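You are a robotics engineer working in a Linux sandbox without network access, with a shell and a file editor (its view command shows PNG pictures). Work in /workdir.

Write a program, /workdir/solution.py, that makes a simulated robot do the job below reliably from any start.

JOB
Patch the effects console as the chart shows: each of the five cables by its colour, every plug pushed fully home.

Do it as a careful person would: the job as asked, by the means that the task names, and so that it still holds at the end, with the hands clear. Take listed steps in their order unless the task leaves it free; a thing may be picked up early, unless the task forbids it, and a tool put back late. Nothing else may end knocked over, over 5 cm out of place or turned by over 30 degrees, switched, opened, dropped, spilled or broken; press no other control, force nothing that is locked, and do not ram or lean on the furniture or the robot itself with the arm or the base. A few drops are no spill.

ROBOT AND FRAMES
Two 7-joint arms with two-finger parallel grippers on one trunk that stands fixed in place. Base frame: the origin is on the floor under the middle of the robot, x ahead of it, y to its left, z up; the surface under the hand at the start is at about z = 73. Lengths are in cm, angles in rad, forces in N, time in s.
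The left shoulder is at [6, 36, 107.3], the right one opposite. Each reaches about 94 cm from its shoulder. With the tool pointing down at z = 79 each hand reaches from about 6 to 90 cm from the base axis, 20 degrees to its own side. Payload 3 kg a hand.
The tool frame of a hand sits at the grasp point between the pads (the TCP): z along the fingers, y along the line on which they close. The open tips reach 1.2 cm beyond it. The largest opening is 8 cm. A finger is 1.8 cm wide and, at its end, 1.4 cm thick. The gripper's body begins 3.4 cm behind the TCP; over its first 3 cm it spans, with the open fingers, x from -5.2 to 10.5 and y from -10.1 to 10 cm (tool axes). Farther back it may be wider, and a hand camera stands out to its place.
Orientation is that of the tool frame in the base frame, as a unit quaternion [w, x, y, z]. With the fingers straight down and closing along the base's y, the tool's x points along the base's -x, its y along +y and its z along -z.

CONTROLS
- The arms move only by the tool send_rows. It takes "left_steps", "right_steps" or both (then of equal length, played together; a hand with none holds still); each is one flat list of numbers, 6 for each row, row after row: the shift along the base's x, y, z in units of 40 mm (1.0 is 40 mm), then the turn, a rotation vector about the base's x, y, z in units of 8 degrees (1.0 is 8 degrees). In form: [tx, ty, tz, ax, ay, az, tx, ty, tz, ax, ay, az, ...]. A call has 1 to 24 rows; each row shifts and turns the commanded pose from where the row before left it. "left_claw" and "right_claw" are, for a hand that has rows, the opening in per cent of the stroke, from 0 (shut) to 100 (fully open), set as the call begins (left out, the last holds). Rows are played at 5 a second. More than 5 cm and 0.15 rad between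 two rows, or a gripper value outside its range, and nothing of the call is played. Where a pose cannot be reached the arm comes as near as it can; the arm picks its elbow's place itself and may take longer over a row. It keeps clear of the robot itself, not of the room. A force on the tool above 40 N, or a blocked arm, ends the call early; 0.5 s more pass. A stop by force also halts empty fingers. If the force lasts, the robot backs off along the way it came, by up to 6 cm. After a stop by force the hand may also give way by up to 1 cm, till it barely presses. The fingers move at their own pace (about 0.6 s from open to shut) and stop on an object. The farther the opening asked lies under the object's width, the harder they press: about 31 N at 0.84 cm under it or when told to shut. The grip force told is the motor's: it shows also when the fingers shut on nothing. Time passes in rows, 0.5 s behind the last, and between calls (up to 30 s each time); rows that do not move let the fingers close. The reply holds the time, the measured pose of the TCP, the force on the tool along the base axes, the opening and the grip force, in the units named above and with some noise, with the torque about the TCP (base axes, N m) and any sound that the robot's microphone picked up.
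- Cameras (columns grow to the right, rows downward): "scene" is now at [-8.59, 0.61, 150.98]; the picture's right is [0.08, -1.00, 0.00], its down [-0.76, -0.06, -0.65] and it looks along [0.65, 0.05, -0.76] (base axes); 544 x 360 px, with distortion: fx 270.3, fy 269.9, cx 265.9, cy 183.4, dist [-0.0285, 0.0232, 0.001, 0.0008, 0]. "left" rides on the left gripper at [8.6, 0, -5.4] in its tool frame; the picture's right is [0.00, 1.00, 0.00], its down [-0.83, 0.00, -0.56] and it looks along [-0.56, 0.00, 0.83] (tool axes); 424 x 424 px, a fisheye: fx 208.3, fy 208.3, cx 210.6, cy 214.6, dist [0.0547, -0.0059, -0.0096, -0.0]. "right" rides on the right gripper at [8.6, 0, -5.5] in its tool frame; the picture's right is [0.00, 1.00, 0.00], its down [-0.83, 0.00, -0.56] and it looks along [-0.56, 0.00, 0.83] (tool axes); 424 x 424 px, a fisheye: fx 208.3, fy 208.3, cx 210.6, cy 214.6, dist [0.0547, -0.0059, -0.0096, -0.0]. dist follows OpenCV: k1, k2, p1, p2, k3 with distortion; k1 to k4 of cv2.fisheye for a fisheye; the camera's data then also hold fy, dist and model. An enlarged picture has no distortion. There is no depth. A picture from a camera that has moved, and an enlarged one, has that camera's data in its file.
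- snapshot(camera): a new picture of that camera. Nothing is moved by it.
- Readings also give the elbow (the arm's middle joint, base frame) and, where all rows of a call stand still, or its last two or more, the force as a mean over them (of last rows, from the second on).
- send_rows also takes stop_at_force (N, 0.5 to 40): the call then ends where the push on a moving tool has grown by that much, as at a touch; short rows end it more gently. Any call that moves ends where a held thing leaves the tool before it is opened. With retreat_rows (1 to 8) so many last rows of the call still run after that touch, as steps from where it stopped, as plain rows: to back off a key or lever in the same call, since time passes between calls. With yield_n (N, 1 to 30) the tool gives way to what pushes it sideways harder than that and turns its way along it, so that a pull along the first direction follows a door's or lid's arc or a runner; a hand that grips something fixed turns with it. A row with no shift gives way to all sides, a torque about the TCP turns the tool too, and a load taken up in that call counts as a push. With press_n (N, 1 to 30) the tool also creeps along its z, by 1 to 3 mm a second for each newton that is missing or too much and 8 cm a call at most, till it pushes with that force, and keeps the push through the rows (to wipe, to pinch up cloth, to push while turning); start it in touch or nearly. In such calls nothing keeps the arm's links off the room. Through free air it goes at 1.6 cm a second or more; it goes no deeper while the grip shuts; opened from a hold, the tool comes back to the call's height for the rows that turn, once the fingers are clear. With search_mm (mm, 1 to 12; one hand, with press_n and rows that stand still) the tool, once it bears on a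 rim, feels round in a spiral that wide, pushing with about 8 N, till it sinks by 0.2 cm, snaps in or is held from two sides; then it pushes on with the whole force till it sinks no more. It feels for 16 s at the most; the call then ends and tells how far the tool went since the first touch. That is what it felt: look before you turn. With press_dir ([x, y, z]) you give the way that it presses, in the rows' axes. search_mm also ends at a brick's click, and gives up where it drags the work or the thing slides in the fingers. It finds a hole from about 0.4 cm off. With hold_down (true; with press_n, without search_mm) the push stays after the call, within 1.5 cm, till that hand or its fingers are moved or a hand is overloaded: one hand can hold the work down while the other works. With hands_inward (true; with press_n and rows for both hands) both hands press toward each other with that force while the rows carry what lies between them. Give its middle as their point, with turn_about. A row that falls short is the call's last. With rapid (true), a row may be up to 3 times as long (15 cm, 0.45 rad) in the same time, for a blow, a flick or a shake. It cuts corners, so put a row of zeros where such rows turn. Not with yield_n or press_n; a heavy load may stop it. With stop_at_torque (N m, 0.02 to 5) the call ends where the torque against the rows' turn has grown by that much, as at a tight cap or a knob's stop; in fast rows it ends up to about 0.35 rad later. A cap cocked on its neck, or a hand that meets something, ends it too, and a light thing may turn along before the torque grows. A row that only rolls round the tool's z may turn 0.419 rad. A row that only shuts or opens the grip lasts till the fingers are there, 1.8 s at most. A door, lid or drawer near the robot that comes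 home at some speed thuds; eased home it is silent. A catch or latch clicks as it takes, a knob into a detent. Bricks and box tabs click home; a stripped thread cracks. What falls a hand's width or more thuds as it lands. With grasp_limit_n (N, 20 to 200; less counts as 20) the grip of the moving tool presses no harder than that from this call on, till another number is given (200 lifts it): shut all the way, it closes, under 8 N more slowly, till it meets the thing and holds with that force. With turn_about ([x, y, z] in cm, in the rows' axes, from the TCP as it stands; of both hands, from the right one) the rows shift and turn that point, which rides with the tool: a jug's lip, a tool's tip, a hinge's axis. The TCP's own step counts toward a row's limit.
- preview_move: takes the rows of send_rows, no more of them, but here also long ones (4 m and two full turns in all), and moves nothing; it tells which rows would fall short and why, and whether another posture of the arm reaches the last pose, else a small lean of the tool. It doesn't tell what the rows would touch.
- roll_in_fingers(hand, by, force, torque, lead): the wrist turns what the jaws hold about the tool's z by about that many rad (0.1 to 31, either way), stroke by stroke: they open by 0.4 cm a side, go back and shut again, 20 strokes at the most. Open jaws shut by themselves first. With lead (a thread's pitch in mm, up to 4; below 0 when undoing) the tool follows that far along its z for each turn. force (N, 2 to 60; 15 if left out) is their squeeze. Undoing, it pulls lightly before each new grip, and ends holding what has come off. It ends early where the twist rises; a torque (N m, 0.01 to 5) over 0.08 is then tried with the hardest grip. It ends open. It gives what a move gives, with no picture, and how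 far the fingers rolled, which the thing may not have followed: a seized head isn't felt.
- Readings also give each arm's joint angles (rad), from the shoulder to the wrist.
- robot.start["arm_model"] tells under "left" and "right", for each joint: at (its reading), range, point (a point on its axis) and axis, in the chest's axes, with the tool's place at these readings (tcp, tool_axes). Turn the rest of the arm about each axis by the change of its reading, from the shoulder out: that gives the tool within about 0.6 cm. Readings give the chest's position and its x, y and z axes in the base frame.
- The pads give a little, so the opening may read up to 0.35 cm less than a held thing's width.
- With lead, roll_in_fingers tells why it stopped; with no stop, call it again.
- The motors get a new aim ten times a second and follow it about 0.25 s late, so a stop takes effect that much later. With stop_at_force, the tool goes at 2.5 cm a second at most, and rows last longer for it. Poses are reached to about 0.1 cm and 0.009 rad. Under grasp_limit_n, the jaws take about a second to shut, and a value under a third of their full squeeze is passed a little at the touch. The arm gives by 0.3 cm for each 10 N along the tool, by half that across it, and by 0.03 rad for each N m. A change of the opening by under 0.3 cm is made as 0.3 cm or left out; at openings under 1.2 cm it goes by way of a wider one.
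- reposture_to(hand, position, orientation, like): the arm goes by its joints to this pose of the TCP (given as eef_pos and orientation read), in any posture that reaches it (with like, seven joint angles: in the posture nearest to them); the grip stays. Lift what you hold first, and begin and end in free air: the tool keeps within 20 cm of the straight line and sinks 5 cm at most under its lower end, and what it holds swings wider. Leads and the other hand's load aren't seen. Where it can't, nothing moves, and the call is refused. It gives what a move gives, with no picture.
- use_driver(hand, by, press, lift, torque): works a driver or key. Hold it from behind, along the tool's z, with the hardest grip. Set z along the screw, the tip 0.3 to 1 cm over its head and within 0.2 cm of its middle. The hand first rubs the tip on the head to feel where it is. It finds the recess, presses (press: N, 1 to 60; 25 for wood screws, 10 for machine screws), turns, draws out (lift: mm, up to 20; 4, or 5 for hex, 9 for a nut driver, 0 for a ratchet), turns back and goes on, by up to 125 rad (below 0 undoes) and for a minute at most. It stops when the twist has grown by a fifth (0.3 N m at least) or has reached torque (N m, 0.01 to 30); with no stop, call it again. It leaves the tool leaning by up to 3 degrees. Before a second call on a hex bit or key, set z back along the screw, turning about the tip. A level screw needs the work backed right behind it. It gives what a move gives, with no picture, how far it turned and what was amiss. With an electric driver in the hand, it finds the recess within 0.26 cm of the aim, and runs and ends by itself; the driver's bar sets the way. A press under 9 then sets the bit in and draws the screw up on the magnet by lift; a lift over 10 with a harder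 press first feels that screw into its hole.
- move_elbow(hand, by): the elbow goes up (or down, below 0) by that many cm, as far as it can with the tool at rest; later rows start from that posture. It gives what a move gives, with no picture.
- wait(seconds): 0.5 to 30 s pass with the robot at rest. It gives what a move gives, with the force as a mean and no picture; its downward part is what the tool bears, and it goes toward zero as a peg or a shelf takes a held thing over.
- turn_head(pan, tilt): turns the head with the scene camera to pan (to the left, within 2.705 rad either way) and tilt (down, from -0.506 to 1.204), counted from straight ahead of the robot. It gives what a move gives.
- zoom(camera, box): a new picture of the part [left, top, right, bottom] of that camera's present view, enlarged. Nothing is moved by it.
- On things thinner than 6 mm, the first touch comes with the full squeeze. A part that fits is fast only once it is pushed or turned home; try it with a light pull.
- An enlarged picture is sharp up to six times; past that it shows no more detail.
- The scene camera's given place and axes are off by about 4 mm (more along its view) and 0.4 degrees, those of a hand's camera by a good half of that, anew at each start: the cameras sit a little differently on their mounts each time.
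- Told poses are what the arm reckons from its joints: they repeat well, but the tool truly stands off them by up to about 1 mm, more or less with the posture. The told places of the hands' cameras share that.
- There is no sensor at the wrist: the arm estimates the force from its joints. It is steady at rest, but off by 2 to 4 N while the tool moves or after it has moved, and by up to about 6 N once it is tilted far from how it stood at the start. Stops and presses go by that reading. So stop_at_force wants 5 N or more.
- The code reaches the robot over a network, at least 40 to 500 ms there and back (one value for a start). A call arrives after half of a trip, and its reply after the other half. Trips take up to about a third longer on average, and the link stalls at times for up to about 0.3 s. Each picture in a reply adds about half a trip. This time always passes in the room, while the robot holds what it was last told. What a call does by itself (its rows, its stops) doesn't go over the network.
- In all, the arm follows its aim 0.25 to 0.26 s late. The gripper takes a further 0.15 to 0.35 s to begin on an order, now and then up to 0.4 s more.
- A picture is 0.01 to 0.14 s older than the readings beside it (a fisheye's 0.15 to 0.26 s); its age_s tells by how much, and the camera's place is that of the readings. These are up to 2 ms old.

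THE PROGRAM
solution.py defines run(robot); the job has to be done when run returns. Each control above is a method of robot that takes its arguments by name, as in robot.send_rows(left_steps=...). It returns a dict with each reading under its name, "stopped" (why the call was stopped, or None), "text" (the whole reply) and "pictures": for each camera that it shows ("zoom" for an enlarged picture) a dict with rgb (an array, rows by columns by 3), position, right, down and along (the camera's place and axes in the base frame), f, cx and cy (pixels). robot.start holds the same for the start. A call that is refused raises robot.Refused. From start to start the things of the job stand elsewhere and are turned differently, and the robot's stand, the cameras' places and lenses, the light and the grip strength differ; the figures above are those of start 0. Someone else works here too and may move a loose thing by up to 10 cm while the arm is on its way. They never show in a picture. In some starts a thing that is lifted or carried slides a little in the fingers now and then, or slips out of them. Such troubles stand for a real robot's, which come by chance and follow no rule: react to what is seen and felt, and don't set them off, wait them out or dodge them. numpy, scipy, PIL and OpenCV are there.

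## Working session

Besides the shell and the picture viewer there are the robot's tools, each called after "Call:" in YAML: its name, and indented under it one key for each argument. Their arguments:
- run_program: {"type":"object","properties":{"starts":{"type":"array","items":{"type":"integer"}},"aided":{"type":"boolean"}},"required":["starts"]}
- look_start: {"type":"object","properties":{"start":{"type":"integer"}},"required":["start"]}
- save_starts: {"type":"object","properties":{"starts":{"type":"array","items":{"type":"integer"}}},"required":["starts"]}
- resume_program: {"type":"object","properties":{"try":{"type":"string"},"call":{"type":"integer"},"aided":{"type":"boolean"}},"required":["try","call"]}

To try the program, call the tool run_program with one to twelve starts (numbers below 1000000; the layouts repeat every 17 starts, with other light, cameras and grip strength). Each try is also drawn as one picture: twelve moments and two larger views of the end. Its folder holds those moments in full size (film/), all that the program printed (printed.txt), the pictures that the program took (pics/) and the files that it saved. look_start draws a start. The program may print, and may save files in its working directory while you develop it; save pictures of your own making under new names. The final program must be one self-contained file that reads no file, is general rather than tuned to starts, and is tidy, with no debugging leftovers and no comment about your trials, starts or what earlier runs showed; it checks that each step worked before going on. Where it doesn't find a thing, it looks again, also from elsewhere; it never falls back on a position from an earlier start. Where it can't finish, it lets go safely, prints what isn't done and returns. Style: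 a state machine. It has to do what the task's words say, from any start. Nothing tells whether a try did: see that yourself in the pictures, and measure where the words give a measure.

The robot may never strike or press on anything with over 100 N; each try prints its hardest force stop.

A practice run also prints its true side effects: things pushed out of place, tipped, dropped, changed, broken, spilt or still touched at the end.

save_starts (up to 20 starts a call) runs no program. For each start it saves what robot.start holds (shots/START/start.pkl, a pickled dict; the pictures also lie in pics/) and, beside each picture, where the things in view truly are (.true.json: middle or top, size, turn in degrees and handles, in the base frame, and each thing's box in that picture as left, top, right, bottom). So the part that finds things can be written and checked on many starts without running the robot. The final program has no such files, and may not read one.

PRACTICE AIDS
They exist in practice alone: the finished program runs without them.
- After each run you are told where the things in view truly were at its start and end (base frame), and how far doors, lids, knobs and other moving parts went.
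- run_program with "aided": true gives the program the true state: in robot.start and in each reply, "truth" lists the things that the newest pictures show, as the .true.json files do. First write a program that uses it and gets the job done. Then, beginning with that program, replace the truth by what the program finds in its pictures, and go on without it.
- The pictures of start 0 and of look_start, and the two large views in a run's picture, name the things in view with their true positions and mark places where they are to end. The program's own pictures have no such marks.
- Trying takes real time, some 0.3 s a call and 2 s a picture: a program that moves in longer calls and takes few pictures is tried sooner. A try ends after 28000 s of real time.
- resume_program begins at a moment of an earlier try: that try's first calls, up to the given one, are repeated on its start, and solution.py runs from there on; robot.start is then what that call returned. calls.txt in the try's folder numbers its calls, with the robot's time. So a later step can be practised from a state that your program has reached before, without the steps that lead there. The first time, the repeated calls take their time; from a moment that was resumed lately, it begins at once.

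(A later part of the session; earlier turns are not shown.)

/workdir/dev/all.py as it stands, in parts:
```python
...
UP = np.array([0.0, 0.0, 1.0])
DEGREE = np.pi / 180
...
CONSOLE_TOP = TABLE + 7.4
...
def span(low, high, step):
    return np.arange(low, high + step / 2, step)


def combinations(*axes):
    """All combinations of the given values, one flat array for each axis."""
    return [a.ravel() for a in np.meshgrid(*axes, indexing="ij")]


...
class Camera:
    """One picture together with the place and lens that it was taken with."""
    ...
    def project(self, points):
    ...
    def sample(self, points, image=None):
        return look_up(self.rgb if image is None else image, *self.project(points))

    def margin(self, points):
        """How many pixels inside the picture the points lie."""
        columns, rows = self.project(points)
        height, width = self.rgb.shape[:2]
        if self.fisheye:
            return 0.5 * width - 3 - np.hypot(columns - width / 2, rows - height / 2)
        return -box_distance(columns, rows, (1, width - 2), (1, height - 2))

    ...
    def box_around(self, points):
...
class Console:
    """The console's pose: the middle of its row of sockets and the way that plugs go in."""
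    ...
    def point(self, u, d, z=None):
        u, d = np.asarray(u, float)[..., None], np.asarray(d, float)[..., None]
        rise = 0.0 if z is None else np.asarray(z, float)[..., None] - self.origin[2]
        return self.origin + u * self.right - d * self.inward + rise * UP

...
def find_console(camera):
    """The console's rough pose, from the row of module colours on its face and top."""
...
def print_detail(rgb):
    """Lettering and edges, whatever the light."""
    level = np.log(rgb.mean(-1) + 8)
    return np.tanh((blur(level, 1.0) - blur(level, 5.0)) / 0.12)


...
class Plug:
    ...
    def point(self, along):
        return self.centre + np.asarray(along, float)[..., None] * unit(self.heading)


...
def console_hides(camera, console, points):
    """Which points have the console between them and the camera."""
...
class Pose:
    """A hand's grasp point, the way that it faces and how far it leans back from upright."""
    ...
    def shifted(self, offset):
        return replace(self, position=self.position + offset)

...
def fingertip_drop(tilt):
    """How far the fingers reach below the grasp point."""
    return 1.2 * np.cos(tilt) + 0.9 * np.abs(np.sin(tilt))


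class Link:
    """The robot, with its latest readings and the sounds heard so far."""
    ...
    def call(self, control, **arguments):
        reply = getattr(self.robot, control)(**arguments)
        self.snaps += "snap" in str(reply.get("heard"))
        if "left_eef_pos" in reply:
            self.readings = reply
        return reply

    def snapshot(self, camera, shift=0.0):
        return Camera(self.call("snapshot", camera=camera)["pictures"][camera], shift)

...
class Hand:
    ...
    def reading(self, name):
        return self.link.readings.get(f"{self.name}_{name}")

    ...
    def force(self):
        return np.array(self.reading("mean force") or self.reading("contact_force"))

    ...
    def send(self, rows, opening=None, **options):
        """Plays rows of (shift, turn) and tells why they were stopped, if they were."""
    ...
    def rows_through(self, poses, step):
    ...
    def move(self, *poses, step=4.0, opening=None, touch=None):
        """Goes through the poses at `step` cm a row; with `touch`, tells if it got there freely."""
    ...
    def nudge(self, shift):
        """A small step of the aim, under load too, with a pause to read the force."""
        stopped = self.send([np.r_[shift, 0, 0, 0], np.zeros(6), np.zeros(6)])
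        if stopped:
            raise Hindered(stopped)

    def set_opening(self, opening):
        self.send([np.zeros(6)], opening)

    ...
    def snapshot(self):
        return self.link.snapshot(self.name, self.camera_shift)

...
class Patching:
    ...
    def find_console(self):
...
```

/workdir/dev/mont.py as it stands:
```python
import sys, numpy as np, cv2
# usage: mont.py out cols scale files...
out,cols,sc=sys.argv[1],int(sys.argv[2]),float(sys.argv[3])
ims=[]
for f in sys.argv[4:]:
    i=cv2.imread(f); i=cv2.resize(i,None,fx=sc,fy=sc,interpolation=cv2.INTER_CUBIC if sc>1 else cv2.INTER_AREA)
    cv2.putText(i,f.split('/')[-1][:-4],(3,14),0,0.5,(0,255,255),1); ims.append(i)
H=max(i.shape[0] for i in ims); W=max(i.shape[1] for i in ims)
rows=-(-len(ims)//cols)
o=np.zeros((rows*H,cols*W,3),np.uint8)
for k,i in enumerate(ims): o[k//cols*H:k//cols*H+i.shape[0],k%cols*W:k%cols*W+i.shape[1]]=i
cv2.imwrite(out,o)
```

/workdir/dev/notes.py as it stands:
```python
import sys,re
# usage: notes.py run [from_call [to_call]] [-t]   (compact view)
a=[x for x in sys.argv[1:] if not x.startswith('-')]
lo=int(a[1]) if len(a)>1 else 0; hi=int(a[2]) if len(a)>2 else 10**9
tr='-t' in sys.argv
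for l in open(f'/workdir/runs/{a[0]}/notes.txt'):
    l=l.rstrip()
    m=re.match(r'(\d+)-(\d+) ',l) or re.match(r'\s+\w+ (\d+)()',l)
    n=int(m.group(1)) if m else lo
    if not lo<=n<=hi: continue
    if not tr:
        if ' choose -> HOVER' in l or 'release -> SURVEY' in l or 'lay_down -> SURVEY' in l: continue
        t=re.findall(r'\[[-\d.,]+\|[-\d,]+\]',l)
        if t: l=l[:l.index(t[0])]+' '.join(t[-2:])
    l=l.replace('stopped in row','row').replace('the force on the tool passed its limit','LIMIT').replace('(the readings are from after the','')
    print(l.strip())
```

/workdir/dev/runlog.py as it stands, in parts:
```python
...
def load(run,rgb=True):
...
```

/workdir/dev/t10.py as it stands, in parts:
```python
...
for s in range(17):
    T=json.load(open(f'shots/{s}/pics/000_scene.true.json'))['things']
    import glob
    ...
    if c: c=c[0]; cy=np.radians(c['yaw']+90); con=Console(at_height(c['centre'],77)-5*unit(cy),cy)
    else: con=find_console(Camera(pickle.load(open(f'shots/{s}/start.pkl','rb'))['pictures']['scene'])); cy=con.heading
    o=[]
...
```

Call:
resume_program:
  try: "009_start11"
  call: 539

```text
start 11: the program crashed; ended at 1064 s after 35 calls; force stops 4, the hardest at 40 N; side effects: patch white cable b is still touched; picture: runs/013_start11/film.png
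truly, at the start (base frame, cm): red patch cable middle [41.0, 12.9, 73.3]; red patch plug middle [53.8, 13.7, 73.7], turned -100.0 degrees; red patch plug middle [52.7, 7.8, 73.7], turned -100.0 degrees; white patch cable middle [54.6, 37.6, 73.3]; white patch plug middle [67.0, 34.4, 73.7], turned -118.0 degrees; white patch plug middle [64.1, 29.1, 73.7], turned -118.0 degrees; green patch cable middle [41.6, -15.1, 73.3]; green patch plug middle [53.9, -11.9, 73.7], turned -89.0 degrees; green patch plug middle [54.0, -17.9, 73.7], turned -89.0 degrees; purple patch cable middle [42.0, 0.2, 73.3]; purple patch plug middle [54.4, 3.1, 73.7], turned -90.0 degrees; purple patch plug middle [54.3, -2.9, 73.7], turned -90.0 degrees; orange patch cable middle [58.6, -38.2, 73.3]; orange patch plug middle [68.9, -30.9, 73.7], turned -68.0 degrees; orange patch plug middle [71.2, -36.4, 73.7], turned -68.0 degrees; effects console middle [76.4, 2.3, 76.7], turned -89.0 degrees
truly, at the end (base frame, cm): red patch cable middle [57.3, 17.9, 75.6]; red patch plug middle [69.3, 24.1, 77.0], turned -89.0 degrees; red patch plug middle [69.6, 12.2, 77.0], turned -89.0 degrees; white patch cable middle [50.0, 13.1, 75.5]; white patch plug middle [56.9, 28.1, 73.7], turned -35.0 degrees; white patch plug middle [63.2, 7.8, 79.8], turned -88.0 degrees; green patch cable middle [57.8, -2.1, 75.7]; green patch plug middle [69.8, 4.1, 77.0], turned -89.0 degrees; green patch plug middle [70.1, -7.8, 77.0], turned -89.0 degrees; purple patch cable middle [57.9, -6.2, 75.5]; purple patch plug middle [69.9, 0.1, 77.0], turned -88.0 degrees; purple patch plug middle [70.2, -11.8, 77.0], turned -89.0 degrees; orange patch cable middle [58.6, -38.2, 73.3]; orange patch plug middle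 [68.9, -30.9, 73.7], turned -68.0 degrees; orange patch plug middle [71.2, -36.4, 73.7], turned -68.0 degrees; effects console middle [76.4, 2.3, 76.7], turned -89.0 degrees
6 4.0 None
all [ 75.1 -16.8  87.8] [-1.6 -0.6 -0.2] 0.0 957.6 None
6 4.0 None
all [ 75.1 -16.8  87.8] [-1.3 -1.3 -0.2] 0.0 967.4 None
6 4.0 None
all [ 75.2 -16.8  87.8] [-0.8 -1.3 -0.9] 0.0 977.0 None
2 2.0 None
all [ 75.1 -16.8  83.9] [-4.2 -2.5  1.7] 0.0 990.1 None
2 2.0 None
all [ 75.2 -16.8  84. ] [-7.6 -3.3  3.6] 0.0 1004.5 None
2 2.0 None
all [ 75.1 -16.8  83.8] [-3.1 -1.7 -0.3] 0.0 1018.2 None
2 4.0 stopped in row 5 (right hand): the force on the tool passed 
all [ 75.  -17.   83.9] [-0.3 -1.2 -0.5] 0.99 1029.3 None
2 4.0 stopped in row 5 (right hand): the force on the tool passed 
all [ 75.  -16.9  83.7] [-1.5 -0.9 -0.2] 0.99 1040.3 None
2 4.0 stopped in row 5 (right hand): the force on the tool passed 
all [ 75.  -16.8  83.8] [-2.1 -0.8 -0.7] 0.0 1051.6 None
Traceback (most recent call last):
  File "solution.py", line 1459, in run
    R.move(pose.shifted(14*UP-6*con.inward),opening=0); R.move(pose.shifted(1.2*UP),step=1.5); R.nudge(np.zeros(3)); f0=R.force
                                                        ~~~~~~^^^^^^^^^^^^^^^^^^^^^^^^^^^^^^^
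  File "solution.py", line 779, in move
    raise Hindered(stopped)
<run_path>.Hindered: stopped in row 11 (right hand): the force on the tool passed its limit at 40 N (the readings are from after the stop); the commanded pose is now the measured one
```

```bash
cd /workdir && ls runs/012_start11/pics runs/013_start11/film; python dev/mont.py /tmp/m.png 2 1.2 runs/012_start11/pics/*zoom.png $(ls runs/013_start11/film/*.png | tail -1)
```

```text
runs/012_start11/pics:
599_zoom.json
599_zoom.png

runs/013_start11/film:
00_951s.png
01_951s.png
02_1002s.png
03_1002s.png
04_1002s.png
05_1002s.png
06_1056s.png
07_1056s.png
08_1056s.png
09_1056s.png
10_1064s.png
11_1064s.png
```

View /tmp/m.png

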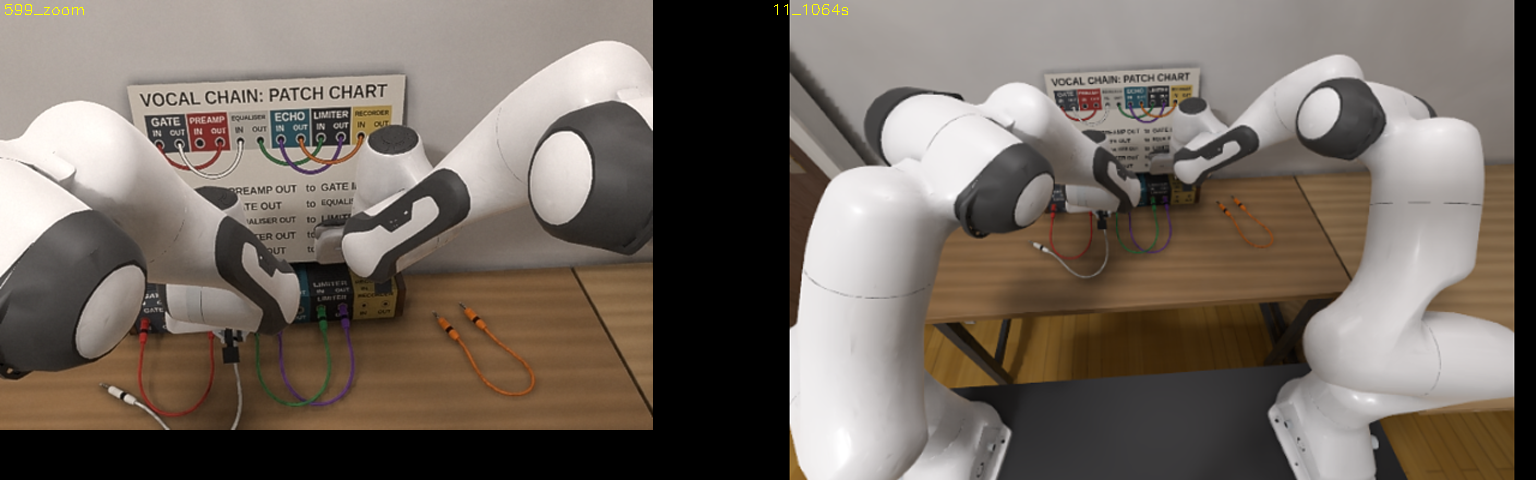

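```bash
cd /workdir && cat dev/all.py > solution.py && cat >> solution.py <<'EOF'

def run(robot):
    link=Link(robot); R=Hand(link,'right'); L=Hand(link,'left')
    con=Console(np.array([71.39,2.08,77]),2.4*DEGREE)
    pose=Pose(con.point(19,-3,CONSOLE_TOP+fingertip_drop(15*DEGREE)),con.heading,15*DEGREE)
    def say(k): print(k,np.round(R.pose.position,2),R.force,L.force,R.reading('ft_torque'),R.reading('joint angles'))
    for away in (0,1):
        if away: L.move(L.pose.shifted([-2,12,2]))
        for k in range(3):
            R.move(pose.shifted(14*UP-6*con.inward),opening=0)
            rows,_=R.rows_through([pose.shifted(2*UP)],4.0)
            print(away,str(R.send(rows+[np.zeros(6)]))[:40],end=' '); say('')
        for k in range(9):
            s=R.send([np.r_[-0.3*UP,0,0,0],np.zeros(6),np.zeros(6)]); say(str(s)[:20])
            if s or R.force[2]>22: break
        print(R.send([np.r_[0.4*UP,0,0,0]]*6)); say('up')
EOF
```

```text
(no output)
```

Call:
resume_program:
  try: "009_start11"
  call: 539

```text
start 11: the program ran to its end; ended at 1014 s after 33 calls; force stops 5, the hardest at 40 N; side effects: patch white cable b is still touched; picture: runs/014_start11/film.png
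truly, at the start (base frame, cm): red patch cable middle [41.0, 12.9, 73.3]; red patch plug middle [53.8, 13.7, 73.7], turned -100.0 degrees; red patch plug middle [52.7, 7.8, 73.7], turned -100.0 degrees; white patch cable middle [54.6, 37.6, 73.3]; white patch plug middle [67.0, 34.4, 73.7], turned -118.0 degrees; white patch plug middle [64.1, 29.1, 73.7], turned -118.0 degrees; green patch cable middle [41.6, -15.1, 73.3]; green patch plug middle [53.9, -11.9, 73.7], turned -89.0 degrees; green patch plug middle [54.0, -17.9, 73.7], turned -89.0 degrees; purple patch cable middle [42.0, 0.2, 73.3]; purple patch plug middle [54.4, 3.1, 73.7], turned -90.0 degrees; purple patch plug middle [54.3, -2.9, 73.7], turned -90.0 degrees; orange patch cable middle [58.6, -38.2, 73.3]; orange patch plug middle [68.9, -30.9, 73.7], turned -68.0 degrees; orange patch plug middle [71.2, -36.4, 73.7], turned -68.0 degrees; effects console middle [76.4, 2.3, 76.7], turned -89.0 degrees
truly, at the end (base frame, cm): red patch cable middle [57.3, 17.9, 75.6]; red patch plug middle [69.3, 24.1, 77.0], turned -89.0 degrees; red patch plug middle [69.6, 12.2, 77.0], turned -89.0 degrees; white patch cable middle [47.5, 20.1, 77.0]; white patch plug middle [56.5, 28.8, 73.7], turned -61.0 degrees; white patch plug middle [61.2, 19.8, 81.9], turned -88.0 degrees; green patch cable middle [57.8, -2.1, 75.7]; green patch plug middle [69.8, 4.1, 77.0], turned -89.0 degrees; green patch plug middle [70.1, -7.8, 77.0], turned -89.0 degrees; purple patch cable middle [57.9, -6.2, 75.5]; purple patch plug middle [69.9, 0.1, 77.0], turned -88.0 degrees; purple patch plug middle [70.2, -11.8, 77.0], turned -89.0 degrees; orange patch cable middle [58.6, -38.2, 73.3]; orange patch plug middle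 [68.9, -30.9, 73.7], turned -68.0 degrees; orange patch plug middle [71.2, -36.4, 73.7], turned -68.0 degrees; effects console middle [76.4, 2.3, 76.7], turned -89.0 degrees
52, 0.161, 1.721, -0.41, 0.428, 0.541]
None [ 74.88 -16.8   82.04] [-11.72  -3.21   9.35] [-2.49  1.26  1.65] [0.07, -0.95, 0.07] [0.122, 0.757, 0.157, 1.723, -0.414, 0.421, 0.543]
None [ 74.85 -16.75  81.78] [-12.64  -3.69  10.3 ] [-2.84  1.05  2.09] [0.11, -1.06, 0.01] [0.126, 0.761, 0.152, 1.723, -0.415, 0.412, 0.548]
None [ 74.83 -16.71  81.65] [-14.63  -3.45  11.98] [-2.92  1.12  2.07] [0.19, -1.08, 0.02] [0.126, 0.764, 0.152, 1.723, -0.415, 0.41, 0.548]
None
up [ 75.   -16.81  83.44] [-2.5 -1.  -2. ] [-3.   1.1  2.1] [0.08, -0.18, 0.13] [0.103, 0.737, 0.183, 1.71, -0.386, 0.478, 0.508]
1 stopped in row 5 (right hand): the force  [ 75.   -16.74  83.82] [-0.8 -1.8 -0.8] [-0.7  1.1 -0.8] [0.22, -0.16, 0.3] [0.105, 0.73, 0.182, 1.709, -0.354, 0.492, 0.483]
1 stopped in row 5 (right hand): the force  [ 75.11 -16.74  83.97] [-1.4 -2.2 -0.4] [-0.4  0.4 -0.3] [0.3, -0.07, 0.37] [0.124, 0.724, 0.162, 1.709, -0.354, 0.487, 0.487]
1 stopped in row 5 (right hand): the force  [ 75.11 -16.86  83.92] [-1.5 -1.2 -1.3] [ 0.1  0.1 -0.7] [0.01, -0.15, 0.47] [0.126, 0.724, 0.157, 1.716, -0.337, 0.475, 0.475]
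None [ 75.08 -16.87  83.65] [-3.02 -0.99  0.65] [-0.02 -0.07 -0.69] [-0.01, -0.13, 0.36] [0.127, 0.728, 0.154, 1.716, -0.339, 0.468, 0.478]
None [ 75.02 -16.88  83.43] [-3.57 -1.28  2.16] [ 0.02  0.08 -0.68] [0.02, -0.21, 0.48] [0.129, 0.731, 0.15, 1.717, -0.342, 0.461, 0.482]
None [ 75.04 -16.91  83.17] [-7.07 -1.49  2.97] [ 0.18  0.26 -0.81] [-0.15, -0.52, 0.34] [0.134, 0.735, 0.145, 1.721, -0.347, 0.447, 0.489]
None [ 75.   -16.92  82.97] [-6.71 -1.54  4.41] [ 0.24  0.29 -0.79] [-0.09, -0.5, 0.39] [0.136, 0.738, 0.141, 1.723, -0.349, 0.442, 0.49]
None [ 75.02 -16.91  82.76] [-8.52 -1.79  6.18] [ 0.27  0.27 -0.81] [0.03, -0.73, 0.3] [0.14, 0.742, 0.136, 1.724, -0.353, 0.429, 0.497]
None [ 74.95 -16.89  82.42] [-10.04  -2.11   8.12] [ 0.69  0.28 -1.18] [0.0, -0.88, 0.25] [0.145, 0.747, 0.131, 1.726, -0.356, 0.421, 0.503]
None [ 74.93 -16.88  82.19] [-11.65  -2.05   9.79] [ 0.85  0.22 -1.51] [0.01, -1.08, 0.14] [0.148, 0.75, 0.127, 1.73, -0.36, 0.408, 0.508]
None [ 74.91 -16.87  81.96] [-12.58  -2.35  11.34] [ 0.84  0.13 -1.74] [0.01, -1.19, 0.15] [0.152, 0.754, 0.122, 1.73, -0.361, 0.4, 0.513]
None [ 74.92 -16.85  81.75] [-14.71  -3.35  12.17] [ 0.85  0.14 -1.73] [0.03, -1.51, 0.07] [0.157, 0.757, 0.115, 1.731, -0.367, 0.387, 0.52]
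None
up [ 75.07 -16.81  83.59] [-4.  -0.7 -2.1] [ 0.9 -0.1 -1.3] [0.03, -0.33, 0.11] [0.131, 0.73, 0.152, 1.716, -0.335, 0.468, 0.475]
```

```bash
cd /workdir && cat dev/all.py > solution.py && cat >> solution.py <<'EOF'

def run(robot):
    link=Link(robot); R=Hand(link,'right'); L=Hand(link,'left')
    con=Console(np.array([71.39,2.08,77]),2.4*DEGREE)
    def say(k): print(k,np.round(R.pose.position,1),R.force.round(0),R.reading('joint angles')[1])
    L.move(L.pose.shifted([-2,12,2]))
    L.set_opening(3)
    L.move(L.pose.shifted([0,0,8]))
    for u,d,t,h in [(19,-3,15,0),(19,-1.5,15,0),(15,-3,15,0),(23,-3,15,0),(19,-3,25,0),(19,-3,5,0)]:
        pose=Pose(con.point(u,d,CONSOLE_TOP+fingertip_drop(t*DEGREE)),con.heading,t*DEGREE)
        R.move(pose.shifted(7*UP),opening=0,step=3)
        R.move(pose.shifted(0.5*UP),step=0.4,touch=15); R.nudge(np.zeros(3)); say((u,d,t))
        if (u,d,t)==(19,-3,15):
            R.snapshot()
            L.move(Pose(con.point(-8,-3,92),con.heading-80*DEGREE,40*DEGREE)); L.snapshot()
            link.call('turn_head',pan=-0.6,tilt=0.6); link.snapshot('scene')
        R.move(pose.shifted(7*UP),step=1)
EOF
```

```text
(no output)
```

Call:
resume_program:
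  try: "009_start11"
  call: 539

```text
start 11: the program crashed; ended at 973 s after 8 calls; force stops 1, the hardest at 40 N; side effects: none; picture: runs/015_start11/film.png
truly, at the start (base frame, cm): red patch cable middle [41.0, 12.9, 73.3]; red patch plug middle [53.8, 13.7, 73.7], turned -100.0 degrees; red patch plug middle [52.7, 7.8, 73.7], turned -100.0 degrees; white patch cable middle [54.6, 37.6, 73.3]; white patch plug middle [67.0, 34.4, 73.7], turned -118.0 degrees; white patch plug middle [64.1, 29.1, 73.7], turned -118.0 degrees; green patch cable middle [41.6, -15.1, 73.3]; green patch plug middle [53.9, -11.9, 73.7], turned -89.0 degrees; green patch plug middle [54.0, -17.9, 73.7], turned -89.0 degrees; purple patch cable middle [42.0, 0.2, 73.3]; purple patch plug middle [54.4, 3.1, 73.7], turned -90.0 degrees; purple patch plug middle [54.3, -2.9, 73.7], turned -90.0 degrees; orange patch cable middle [58.6, -38.2, 73.3]; orange patch plug middle [68.9, -30.9, 73.7], turned -68.0 degrees; orange patch plug middle [71.2, -36.4, 73.7], turned -68.0 degrees; effects console middle [76.4, 2.3, 76.7], turned -89.0 degrees
truly, at the end (base frame, cm): red patch cable middle [57.4, 17.9, 75.2]; red patch plug middle [69.3, 24.1, 77.0], turned -89.0 degrees; red patch plug middle [69.6, 12.2, 77.0], turned -89.0 degrees; white patch cable middle [47.4, 19.0, 73.5]; white patch plug middle [56.7, 28.4, 73.7], turned -61.0 degrees; white patch plug middle [60.7, 19.8, 73.7], turned -72.0 degrees; green patch cable middle [57.8, -2.1, 75.7]; green patch plug middle [69.8, 4.1, 77.0], turned -89.0 degrees; green patch plug middle [70.1, -7.8, 77.0], turned -89.0 degrees; purple patch cable middle [57.9, -6.2, 75.5]; purple patch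 plug middle [69.9, 0.1, 77.0], turned -88.0 degrees; purple patch plug middle [70.2, -11.8, 77.0], turned -89.0 degrees; orange patch cable middle [58.6, -38.2, 73.3]; orange patch plug middle [68.9, -30.9, 73.7], turned -68.0 degrees; orange patch plug middle [71.2, -36.4, 73.7], turned -68.0 degrees; effects console middle [76.4, 2.3, 76.7], turned -89.0 degrees
(19, -3, 15) [ 75.1 -16.8  83.3] [-4. -2. -0.] 0.733
Traceback (most recent call last):
  File "solution.py", line 1460, in run
    L.move(Pose(con.point(-8,-3,92),con.heading-80*DEGREE,40*DEGREE)); L.snapshot()
    ~~~~~~^^^^^^^^^^^^^^^^^^^^^^^^^^^^^^^^^^^^^^^^^^^^^^^^^^^^^^^^^^^
  File "solution.py", line 779, in move
    raise Hindered(stopped)
<run_path>.Hindered: stopped in row 13 (left hand): the force on the tool passed its limit at 40 N (the readings are from after the stop); the commanded pose is now the measured one
```

```bash
cd /workdir && python dev/mont.py /tmp/m.png 3 1.0 runs/015_start11/pics/*.png
```

```text
(no output)
```

View /tmp/m.png

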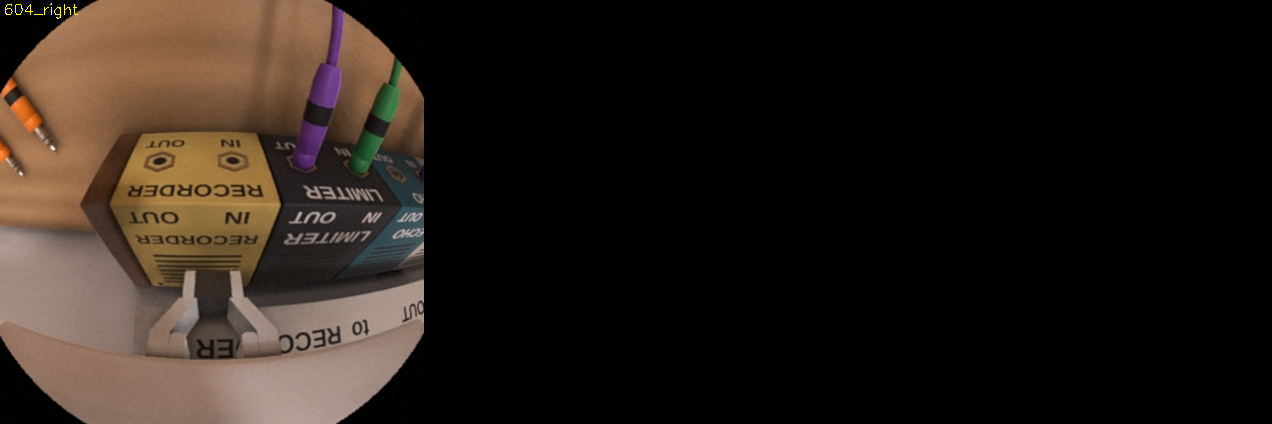

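```bash
cd /workdir && cat dev/all.py > solution.py && cat >> solution.py <<'EOF'

def run(robot):
    link=Link(robot); R=Hand(link,'right'); L=Hand(link,'left')
    con=Console(np.array([71.39,2.08,77]),2.4*DEGREE)
    def say(k): print(k,np.round(R.pose.position,1),R.force.round(0),R.reading('joint angles'))
    L.move(L.pose.shifted([-2,12,2]))
    for u,d,t,h in [(19,-3,15,0),(19,-1.5,15,0),(15,-3,15,0),(23,-3,15,0),(19,-3,25,0),(19,-3,5,0),(19,-3,15,15),(19,-3,15,-15)]:
        pose=Pose(con.point(u,d,CONSOLE_TOP+fingertip_drop(t*DEGREE)),con.heading+h*DEGREE,t*DEGREE)
        R.move(pose.shifted(7*UP),opening=0,step=3)
        R.move(pose.shifted(0.5*UP),step=0.4,touch=15); R.nudge(np.zeros(3)); say((u,d,t,h))
        R.move(pose.shifted(7*UP),step=1)
    link.call('turn_head',pan=-0.6,tilt=0.6); link.snapshot('scene')
EOF
```

```text
(no output)
```

Call:
resume_program:
  try: "009_start11"
  call: 539

```text
start 11: the program ran to its end; ended at 1039 s after 37 calls; force stops 0; side effects: patch white cable b is still touched; picture: runs/016_start11/film.png
truly, at the start (base frame, cm): red patch cable middle [41.0, 12.9, 73.3]; red patch plug middle [53.8, 13.7, 73.7], turned -100.0 degrees; red patch plug middle [52.7, 7.8, 73.7], turned -100.0 degrees; white patch cable middle [54.6, 37.6, 73.3]; white patch plug middle [67.0, 34.4, 73.7], turned -118.0 degrees; white patch plug middle [64.1, 29.1, 73.7], turned -118.0 degrees; green patch cable middle [41.6, -15.1, 73.3]; green patch plug middle [53.9, -11.9, 73.7], turned -89.0 degrees; green patch plug middle [54.0, -17.9, 73.7], turned -89.0 degrees; purple patch cable middle [42.0, 0.2, 73.3]; purple patch plug middle [54.4, 3.1, 73.7], turned -90.0 degrees; purple patch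 plug middle [54.3, -2.9, 73.7], turned -90.0 degrees; orange patch cable middle [58.6, -38.2, 73.3]; orange patch plug middle [68.9, -30.9, 73.7], turned -68.0 degrees; orange patch plug middle [71.2, -36.4, 73.7], turned -68.0 degrees; effects console middle [76.4, 2.3, 76.7], turned -89.0 degrees
truly, at the end (base frame, cm): red patch cable middle [57.3, 17.9, 75.6]; red patch plug middle [69.3, 24.1, 77.0], turned -89.0 degrees; red patch plug middle [69.6, 12.2, 77.0], turned -89.0 degrees; white patch cable middle [47.5, 20.1, 76.9]; white patch plug middle [56.5, 28.8, 73.7], turned -61.0 degrees; white patch plug middle [61.2, 19.8, 81.8], turned -88.0 degrees; green patch cable middle [57.8, -2.1, 75.7]; green patch plug middle [69.8, 4.1, 77.0], turned -89.0 degrees; green patch plug middle [70.1, -7.8, 77.0], turned -89.0 degrees; purple patch cable middle [57.9, -6.2, 75.5]; purple patch plug middle [69.9, 0.1, 77.0], turned -88.0 degrees; purple patch plug middle [70.2, -11.8, 77.0], turned -89.0 degrees; orange patch cable middle [58.6, -38.2, 73.3]; orange patch plug middle [68.9, -30.9, 73.7], turned -68.0 degrees; orange patch plug middle [71.2, -36.4, 73.7], turned -68.0 degrees; effects console middle [76.4, 2.3, 76.7], turned -89.0 degrees
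(19, -3, 15, 0) [ 75.1 -16.8  83. ] [-3. -0.  0.] [0.147, 0.735, 0.131, 1.728, -0.337, 0.424, 0.482]
(19, -1.5, 15, 0) [ 73.7 -16.8  82.4] [-1. -2.  1.] [0.152, 0.717, 0.127, 1.775, -0.325, 0.41, 0.48]
(15, -3, 15, 0) [ 74.9 -12.7  82.6] [-6. -3.  6.] [0.23, 0.773, 0.106, 1.665, -0.332, 0.457, 0.532]
(23, -3, 15, 0) [ 75.3 -20.8  84.1] [-6. -3. -0.] [0.08, 0.696, 0.141, 1.765, -0.304, 0.435, 0.4]
(19, -3, 25, 0) [ 75.2 -16.9  82.4] [-2. -2.  1.] [0.25, 0.737, -0.007, 1.806, -0.424, 0.188, 0.604]
(19, -3, 5, 0) [ 75.  -16.8  88.3] [-8. -2. -1.] [0.11, 0.695, 0.197, 1.585, -0.202, 0.791, 0.349]
(19, -3, 15, 15) [ 74.9 -16.9  83.9] [-10.  -4.   2.] [0.07, 0.724, 0.209, 1.738, -0.278, 0.433, 0.155]
(19, -3, 15, -15) [ 75.1 -16.9  84.7] [-3. -2.  1.] [0.269, 0.707, 0.01, 1.705, -0.276, 0.51, 0.721]
```

```bash
cd /workdir && cat > /tmp/t.py <<'EOF'
import sys; sys.path.insert(0,'/workdir/dev')
from all import *
import runlog,json
def loadpic(f):
    d=json.load(open(f[:-4]+'.json')); d['rgb']=cv2.imread(f)[...,::-1]; return d
L=runlog.load('009_start11'); P={e['n']:e for e in L if 'file' in e}
T=[e for e in L if e['state']=='table'][0]
head=Camera(P[5]['pic'],T['shift']); 
d=loadpic('runs/015_start11/pics/604_right.png'); print(d.keys())
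hand=Camera(d)
y,z=np.meshgrid(span(-20,10,0.1)[::-1],span(78,100,0.1)[::-1])
ims=[]
for x in (80,82,84,86):
    pts=np.stack([0*y+x,y,z],-1)
    ims.append(np.vstack([head.sample(pts),hand.sample(pts)]))
cv2.imwrite('/tmp/m.png',np.hstack(ims)[...,::-1])
print(hand.position)
EOF
python /tmp/t.py
```

```text
dict_keys(['position', 'right', 'down', 'along', 'f', 'cx', 'cy', 'fy', 'dist', 'model', 'age_s', 'rgb'])
[ 65.3  -17.21  86.21][ WARN:0@1.846] global loadsave.cpp:1063 imwrite_ Unsupported depth image for selected encoder is fallbacked to CV_8U.
```

View /tmp/m.png

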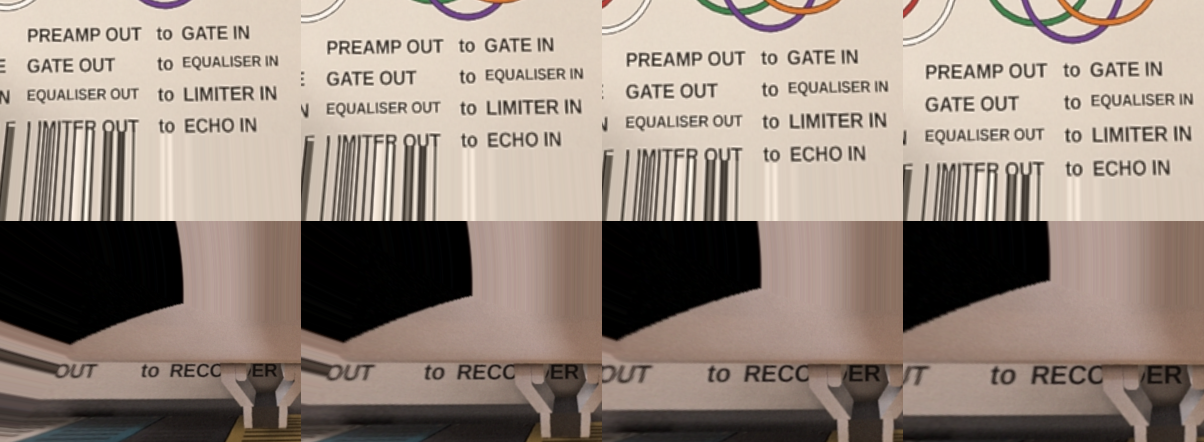

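```bash
cd /workdir && cat > /tmp/t.py <<'EOF'
import sys; sys.path.insert(0,'/workdir/dev')
from all import *
import pickle,json
ims=[]
for s in range(17):
    st=pickle.load(open(f'shots/{s}/start.pkl','rb')); cam=Camera(st['pictures']['scene'])
    tr=json.load(open(f'shots/{s}/pics/000_scene.true.json'))
    con=find_console(cam)
    box=cam.box_around(con.point(*combinations((-34,34),(-12,),(66,122))))
    i=cam.rgb[box[1]:box[3],box[0]:box[2]]; i=cv2.resize(i,(266,200),interpolation=cv2.INTER_CUBIC)
    i=np.clip(i,0,255).astype(np.uint8).copy(); cv2.putText(i,f"{s} x{con.origin[0]:.0f} y{con.origin[1]:.0f} h{con.heading/DEGREE:.0f}",(3,14),0,0.5,(255,255,0),1); ims.append(i)
ims+=[ims[0]*0]*3
cv2.imwrite('/tmp/m.png',np.vstack([np.hstack(ims[k:k+5]) for k in range(0,20,5)])[...,::-1])
EOF
python /tmp/t.py; python dev/runlog.py 009_start11 3 420 7 10 1090; cp /tmp/m.png /tmp/m2.png; python /tmp/t.py
```

```text
(no output)
```

View /tmp/m2.png

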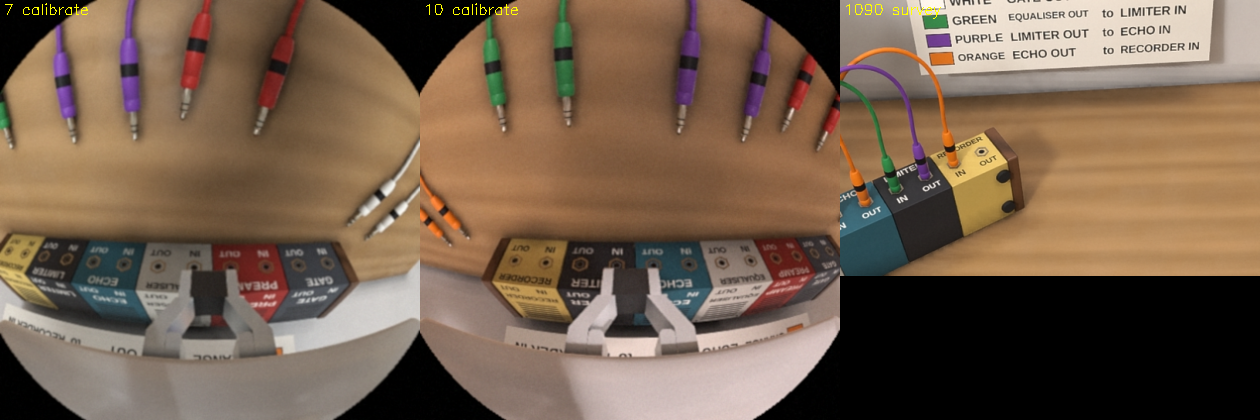

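```bash
cd /workdir && cat > /tmp/t.py <<'EOF'
import sys; sys.path.insert(0,'/workdir/dev')
from all import *
import runlog,json
ims=[]
for s in (2,7,8,9,10,11):
    L=runlog.load(f'009_start{s}'); P={e['n']:e for e in L if 'file' in e}
    T=[e for e in L if e['state']=='table'][0]; con=Console(*T['console'])
    head=Camera(P[4]['pic'],T['shift']); hs=[Camera(P[7]['pic']),Camera(P[10]['pic'])]
    u,z=np.meshgrid(span(-26,26,0.15),span(80,88,0.15)[::-1])
    res=[]
    for turn in (0,-con.heading):
      c=Console(con.origin,con.heading+turn); best=[]
      for d in span(-16,-4,0.25):
        pts=c.point(u,d,z); sc=0
        a=print_detail(head.sample(pts))
        for h in hs:
            x,y,w=np.moveaxis((pts-h.position)@h.axes.T,-1,0); col,row=h.project(pts)
            ok=(head.margin(pts)>1)&~console_hides(head,con,pts)&(h.margin(pts)>1)&(np.abs(col-210)>68)&(row<358-0.0009*(col-210)**2)&(z>81)
            b=print_detail(h.sample(pts)); sc+=(a*b)[ok].sum()/np.sqrt((a*a)[ok].sum()*(b*b)[ok].sum()+1)
        best.append((round(float(sc/2),2),float(d)))
      res.append(max(best))
    c=Console(con.origin,con.heading*(res[0]>res[1])); pts=c.point(u,max(res)[1],z)
    ims.append(np.hstack([k.sample(pts) for k in [head]+hs]))
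    print(s,np.round(con.origin,1),round(con.heading/DEGREE,1),res)
cv2.imwrite('/tmp/m.png',np.clip(np.vstack(ims)[...,::-1],0,255).astype(np.uint8))
EOF
python /tmp/t.py
```

```text
2 [ 66.2 -11.6  77. ] 1.5 [(0.72, -12.25), (0.84, -12.0)]
7 [74.4 -3.  77. ] -2.1 [(0.51, -9.0), (0.58, -9.0)]
8 [75.1  1.5 77. ] -0.6 [(0.45, -8.0), (0.41, -7.75)]
9 [70.  -3.1 77. ] 4.5 [(0.35, -6.75), (0.49, -8.75)]
10 [72.4  6.9 77. ] 2.1 [(0.71, -10.0), (0.73, -10.25)]
11 [71.3  2.1 77. ] 2.4 [(0.59, -6.75), (0.64, -6.75)]
```

View /tmp/m.png

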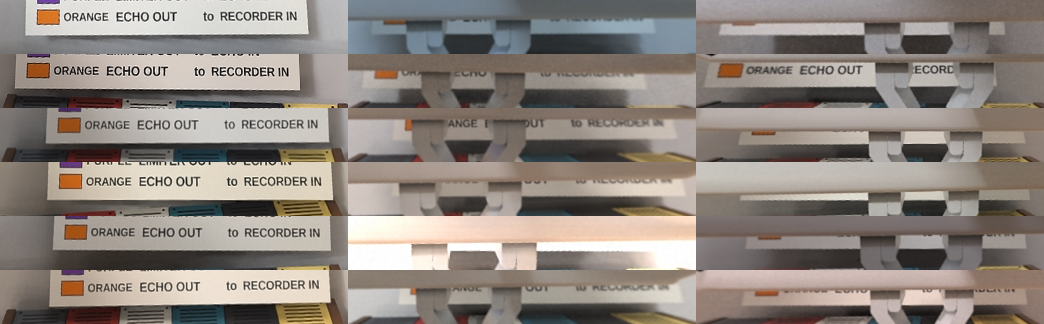

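```bash
cd /workdir && cat > dev/seats.py <<'EOF'
import sys; sys.path.insert(0,'/workdir/dev')
import runlog,numpy as np,re
def true_seats(truth):
    con=[t for t in truth if 'console' in t['name']][0]; c=np.array(con['middle']); 
    P=[(t['name'][0],np.array(t['middle'])) for t in truth if 'plug' in t['name'] and abs(t['middle'][2]-77)<0.3]
    return con,P
if __name__=='__main__':
  for run in sys.argv[1:]:
    L=runlog.load(run,False); E=[e for e in L if e.get('truth') and e['state']=='survey']
    if len(sys.argv)==2: print(E[-3]['truth'][:2],[t for t in E[-3]['truth'] if 'console' in t['name']])
    con,P=true_seats(E[-3]['truth']); T=[e for e in L if e['state']=='table'][-1]
    h=T['console'][1]; c=np.array(con['middle']); a=np.array([np.cos(h),np.sin(h),0]); r=np.array([np.sin(h),-np.cos(h),0])
    out=sorted((int(round(((p-c)@r+22)/4)),k,-(p-c)@a) for k,p in P)
    print(run,' '.join(f"{i}{k}:{d:.2f}/{T['seats'].get(i,9):.2f}" for i,k,d in out))
EOF
python dev/seats.py 009_start10;  python dev/seats.py 009_start7 009_start9; python dev/notes.py 009_start10 280 340 | cut -c1-250;  python dev/notes.py 009_start10 620 680 | cut -c1-250; python dev/notes.py 009_start10 -t | grep "push ->" | python -c "
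import sys,re
for l in sys.stdin:
    t=[[float(x) for x in re.split('[,|]',s)] for s in re.findall(r'\[([-\d.,]+\|[-\d,]+)\]',l)]
    print(l[:8],' '.join(f'{a[0]:.2f}:{a[3]:.0f}' for a in t[-14:]))"
```

```text
[{'name': 'red patch cable', 'centre': [58.7, 23.1, 75.5], 'corners': [[53.7, 26.7, 74.7], [54.1, 19.4, 74.0], [67.0, 17.3, 77.0], [66.5, 29.2, 77.0]], 'top_z': 77.0}, {'name': 'red patch plug', 'centre': [70.6, 29.3, 77.0], 'size': [1.4, 1.4, 8.2], 'yaw': -88.0, 'tilt': 90, 'foot_top_z': [76.2, 77.8]}] []
295-327 t513 push -> RELEASE helper [2.98, -2.81] [3.0, -2.0, 24.3] [0.83,-0.06,0.28|23,-1,-0] [0.83,-0.06,0.28|11,0,-4]
333-336 t528 survey -> CHOOSE con [72.71, 7.0] 1.3 seats 0:0.04 6:-0.02 9:-0.08 | r(-7,8,-34,0.84) o(35,12,-1,0.83) o(42,11,-7,0.81) g(22,12,-0,0.81) g(29,11,-6,0.82) w(-36,12,1,0.86) w(-29,15,-1,0.85)
337-338 t534 hover -> GRASP red u-7 -> 3 left at [-7.56, 8.93] head -35 tilt 6 open 2.9 behind 1.3
339-342 t542 grasp -> CARRY width 1.23
627-667 t1034 push -> RELEASE helper [6.97, -2.88] [5.5, -3.0, 24.8] [0.32,0.15,0.05|22,1,-2] [0.32,0.15,0.05|13,1,-3]
673-676 t1049 survey -> CHOOSE con [72.71, 7.05] 1.3 seats 0:0.07 1:0.19 3:-0.05 4:-0.02 5:0.04 6:0.01 8:0.01 9:-0.08 | o(35,12,-0,0.83) o(42,11,-8,0.82)
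677-678 t1053 hover -> GRASP orange u35 -> 7 right at [35.49, 11.8] head -0 tilt 6 open 2.9 behind 1.3
679-682 t1061 grasp -> CARRY width 1.25
127-143  -0.93:21 -0.82:21 -0.82:20 -0.81:23 -0.77:25 -0.77:26 -0.76:25 -0.74:28 -0.32:16 -0.30:19 -0.24:22 -0.17:23 0.03:18 0.04:8
214-225  -1.05:19 -0.97:21 -0.96:22 -0.93:24 -0.92:23 -0.74:20 -0.72:20 -0.61:21 -0.50:21 -0.38:20 -0.27:19 -0.26:10
295-327  0.17:24 0.18:26 0.18:29 0.19:29 0.28:24 0.29:24 0.40:24 0.41:28 0.41:28 0.61:22 0.62:24 0.62:27 0.83:23 0.83:11
396-407  -0.95:13 -0.88:15 -0.84:15 -0.84:17 -0.79:21 -0.74:20 -0.51:17 -0.35:16 -0.22:16 -0.15:15 -0.06:16 -0.05:10
446-466  -0.38:15 -0.31:19 -0.28:22 -0.27:22 -0.22:24 -0.22:24 -0.20:24 -0.01:21 0.06:22 0.12:22 0.17:22 0.26:21 0.43:20 0.43:8
504-519  -0.89:15 -0.89:16 -0.81:18 -0.76:20 -0.76:21 -0.74:24 -0.72:23 -0.55:21 -0.50:19 -0.39:21 -0.37:22 -0.14:19 -0.03:20 -0.03:10
580-589  -1.03:12 -1.00:14 -0.91:15 -0.76:15 -0.63:13 -0.52:13 -0.37:14 -0.29:14 -0.19:15 -0.19:5
627-667  -0.24:30 -0.24:30 -0.23:30 -0.23:29 -0.23:29 -0.22:29 -0.22:29 -0.22:29 -0.22:29 0.10:24 0.19:23 0.27:22 0.32:22 0.32:13
707-718  -1.08:12 -0.99:14 -0.95:15 -0.84:16 -0.82:18 -0.81:20 -0.53:16 -0.38:15 -0.28:15 -0.18:15 -0.09:16 -0.07:10
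779-791  -0.95:8 -0.86:7 -0.81:9 -0.71:12 -0.67:13 -0.58:14 -0.52:16 -0.32:15 -0.26:15 -0.12:15 0.05:16 0.11:16 0.12:8Traceback (most recent call last):
  File "/workdir/dev/seats.py", line 11, in <module>
    con,P=true_seats(E[-3]['truth']); T=[e for e in L if e['state']=='table'][-1]
          ~~~~~~~~~~^^^^^^^^^^^^^^^^
  File "/workdir/dev/seats.py", line 4, in true_seats
    con=[t for t in truth if 'console' in t['name']][0]; c=np.array(con['middle']);
        ~~~~~~~~~~~~~~~~~~~~~~~~~~~~~~~~~~~~~~~~~~~~^^^
IndexError: list index out of range
Traceback (most recent call last):
  File "/workdir/dev/seats.py", line 11, in <module>
    con,P=true_seats(E[-3]['truth']); T=[e for e in L if e['state']=='table'][-1]
          ~~~~~~~~~~^^^^^^^^^^^^^^^^
  File "/workdir/dev/seats.py", line 4, in true_seats
    con=[t for t in truth if 'console' in t['name']][0]; c=np.array(con['middle']);
        ~~~~~~~~~~~~~~~~~~~~~~~~~~~~~~~~~~~~~~~~~~~~^^^
IndexError: list index out of range
```

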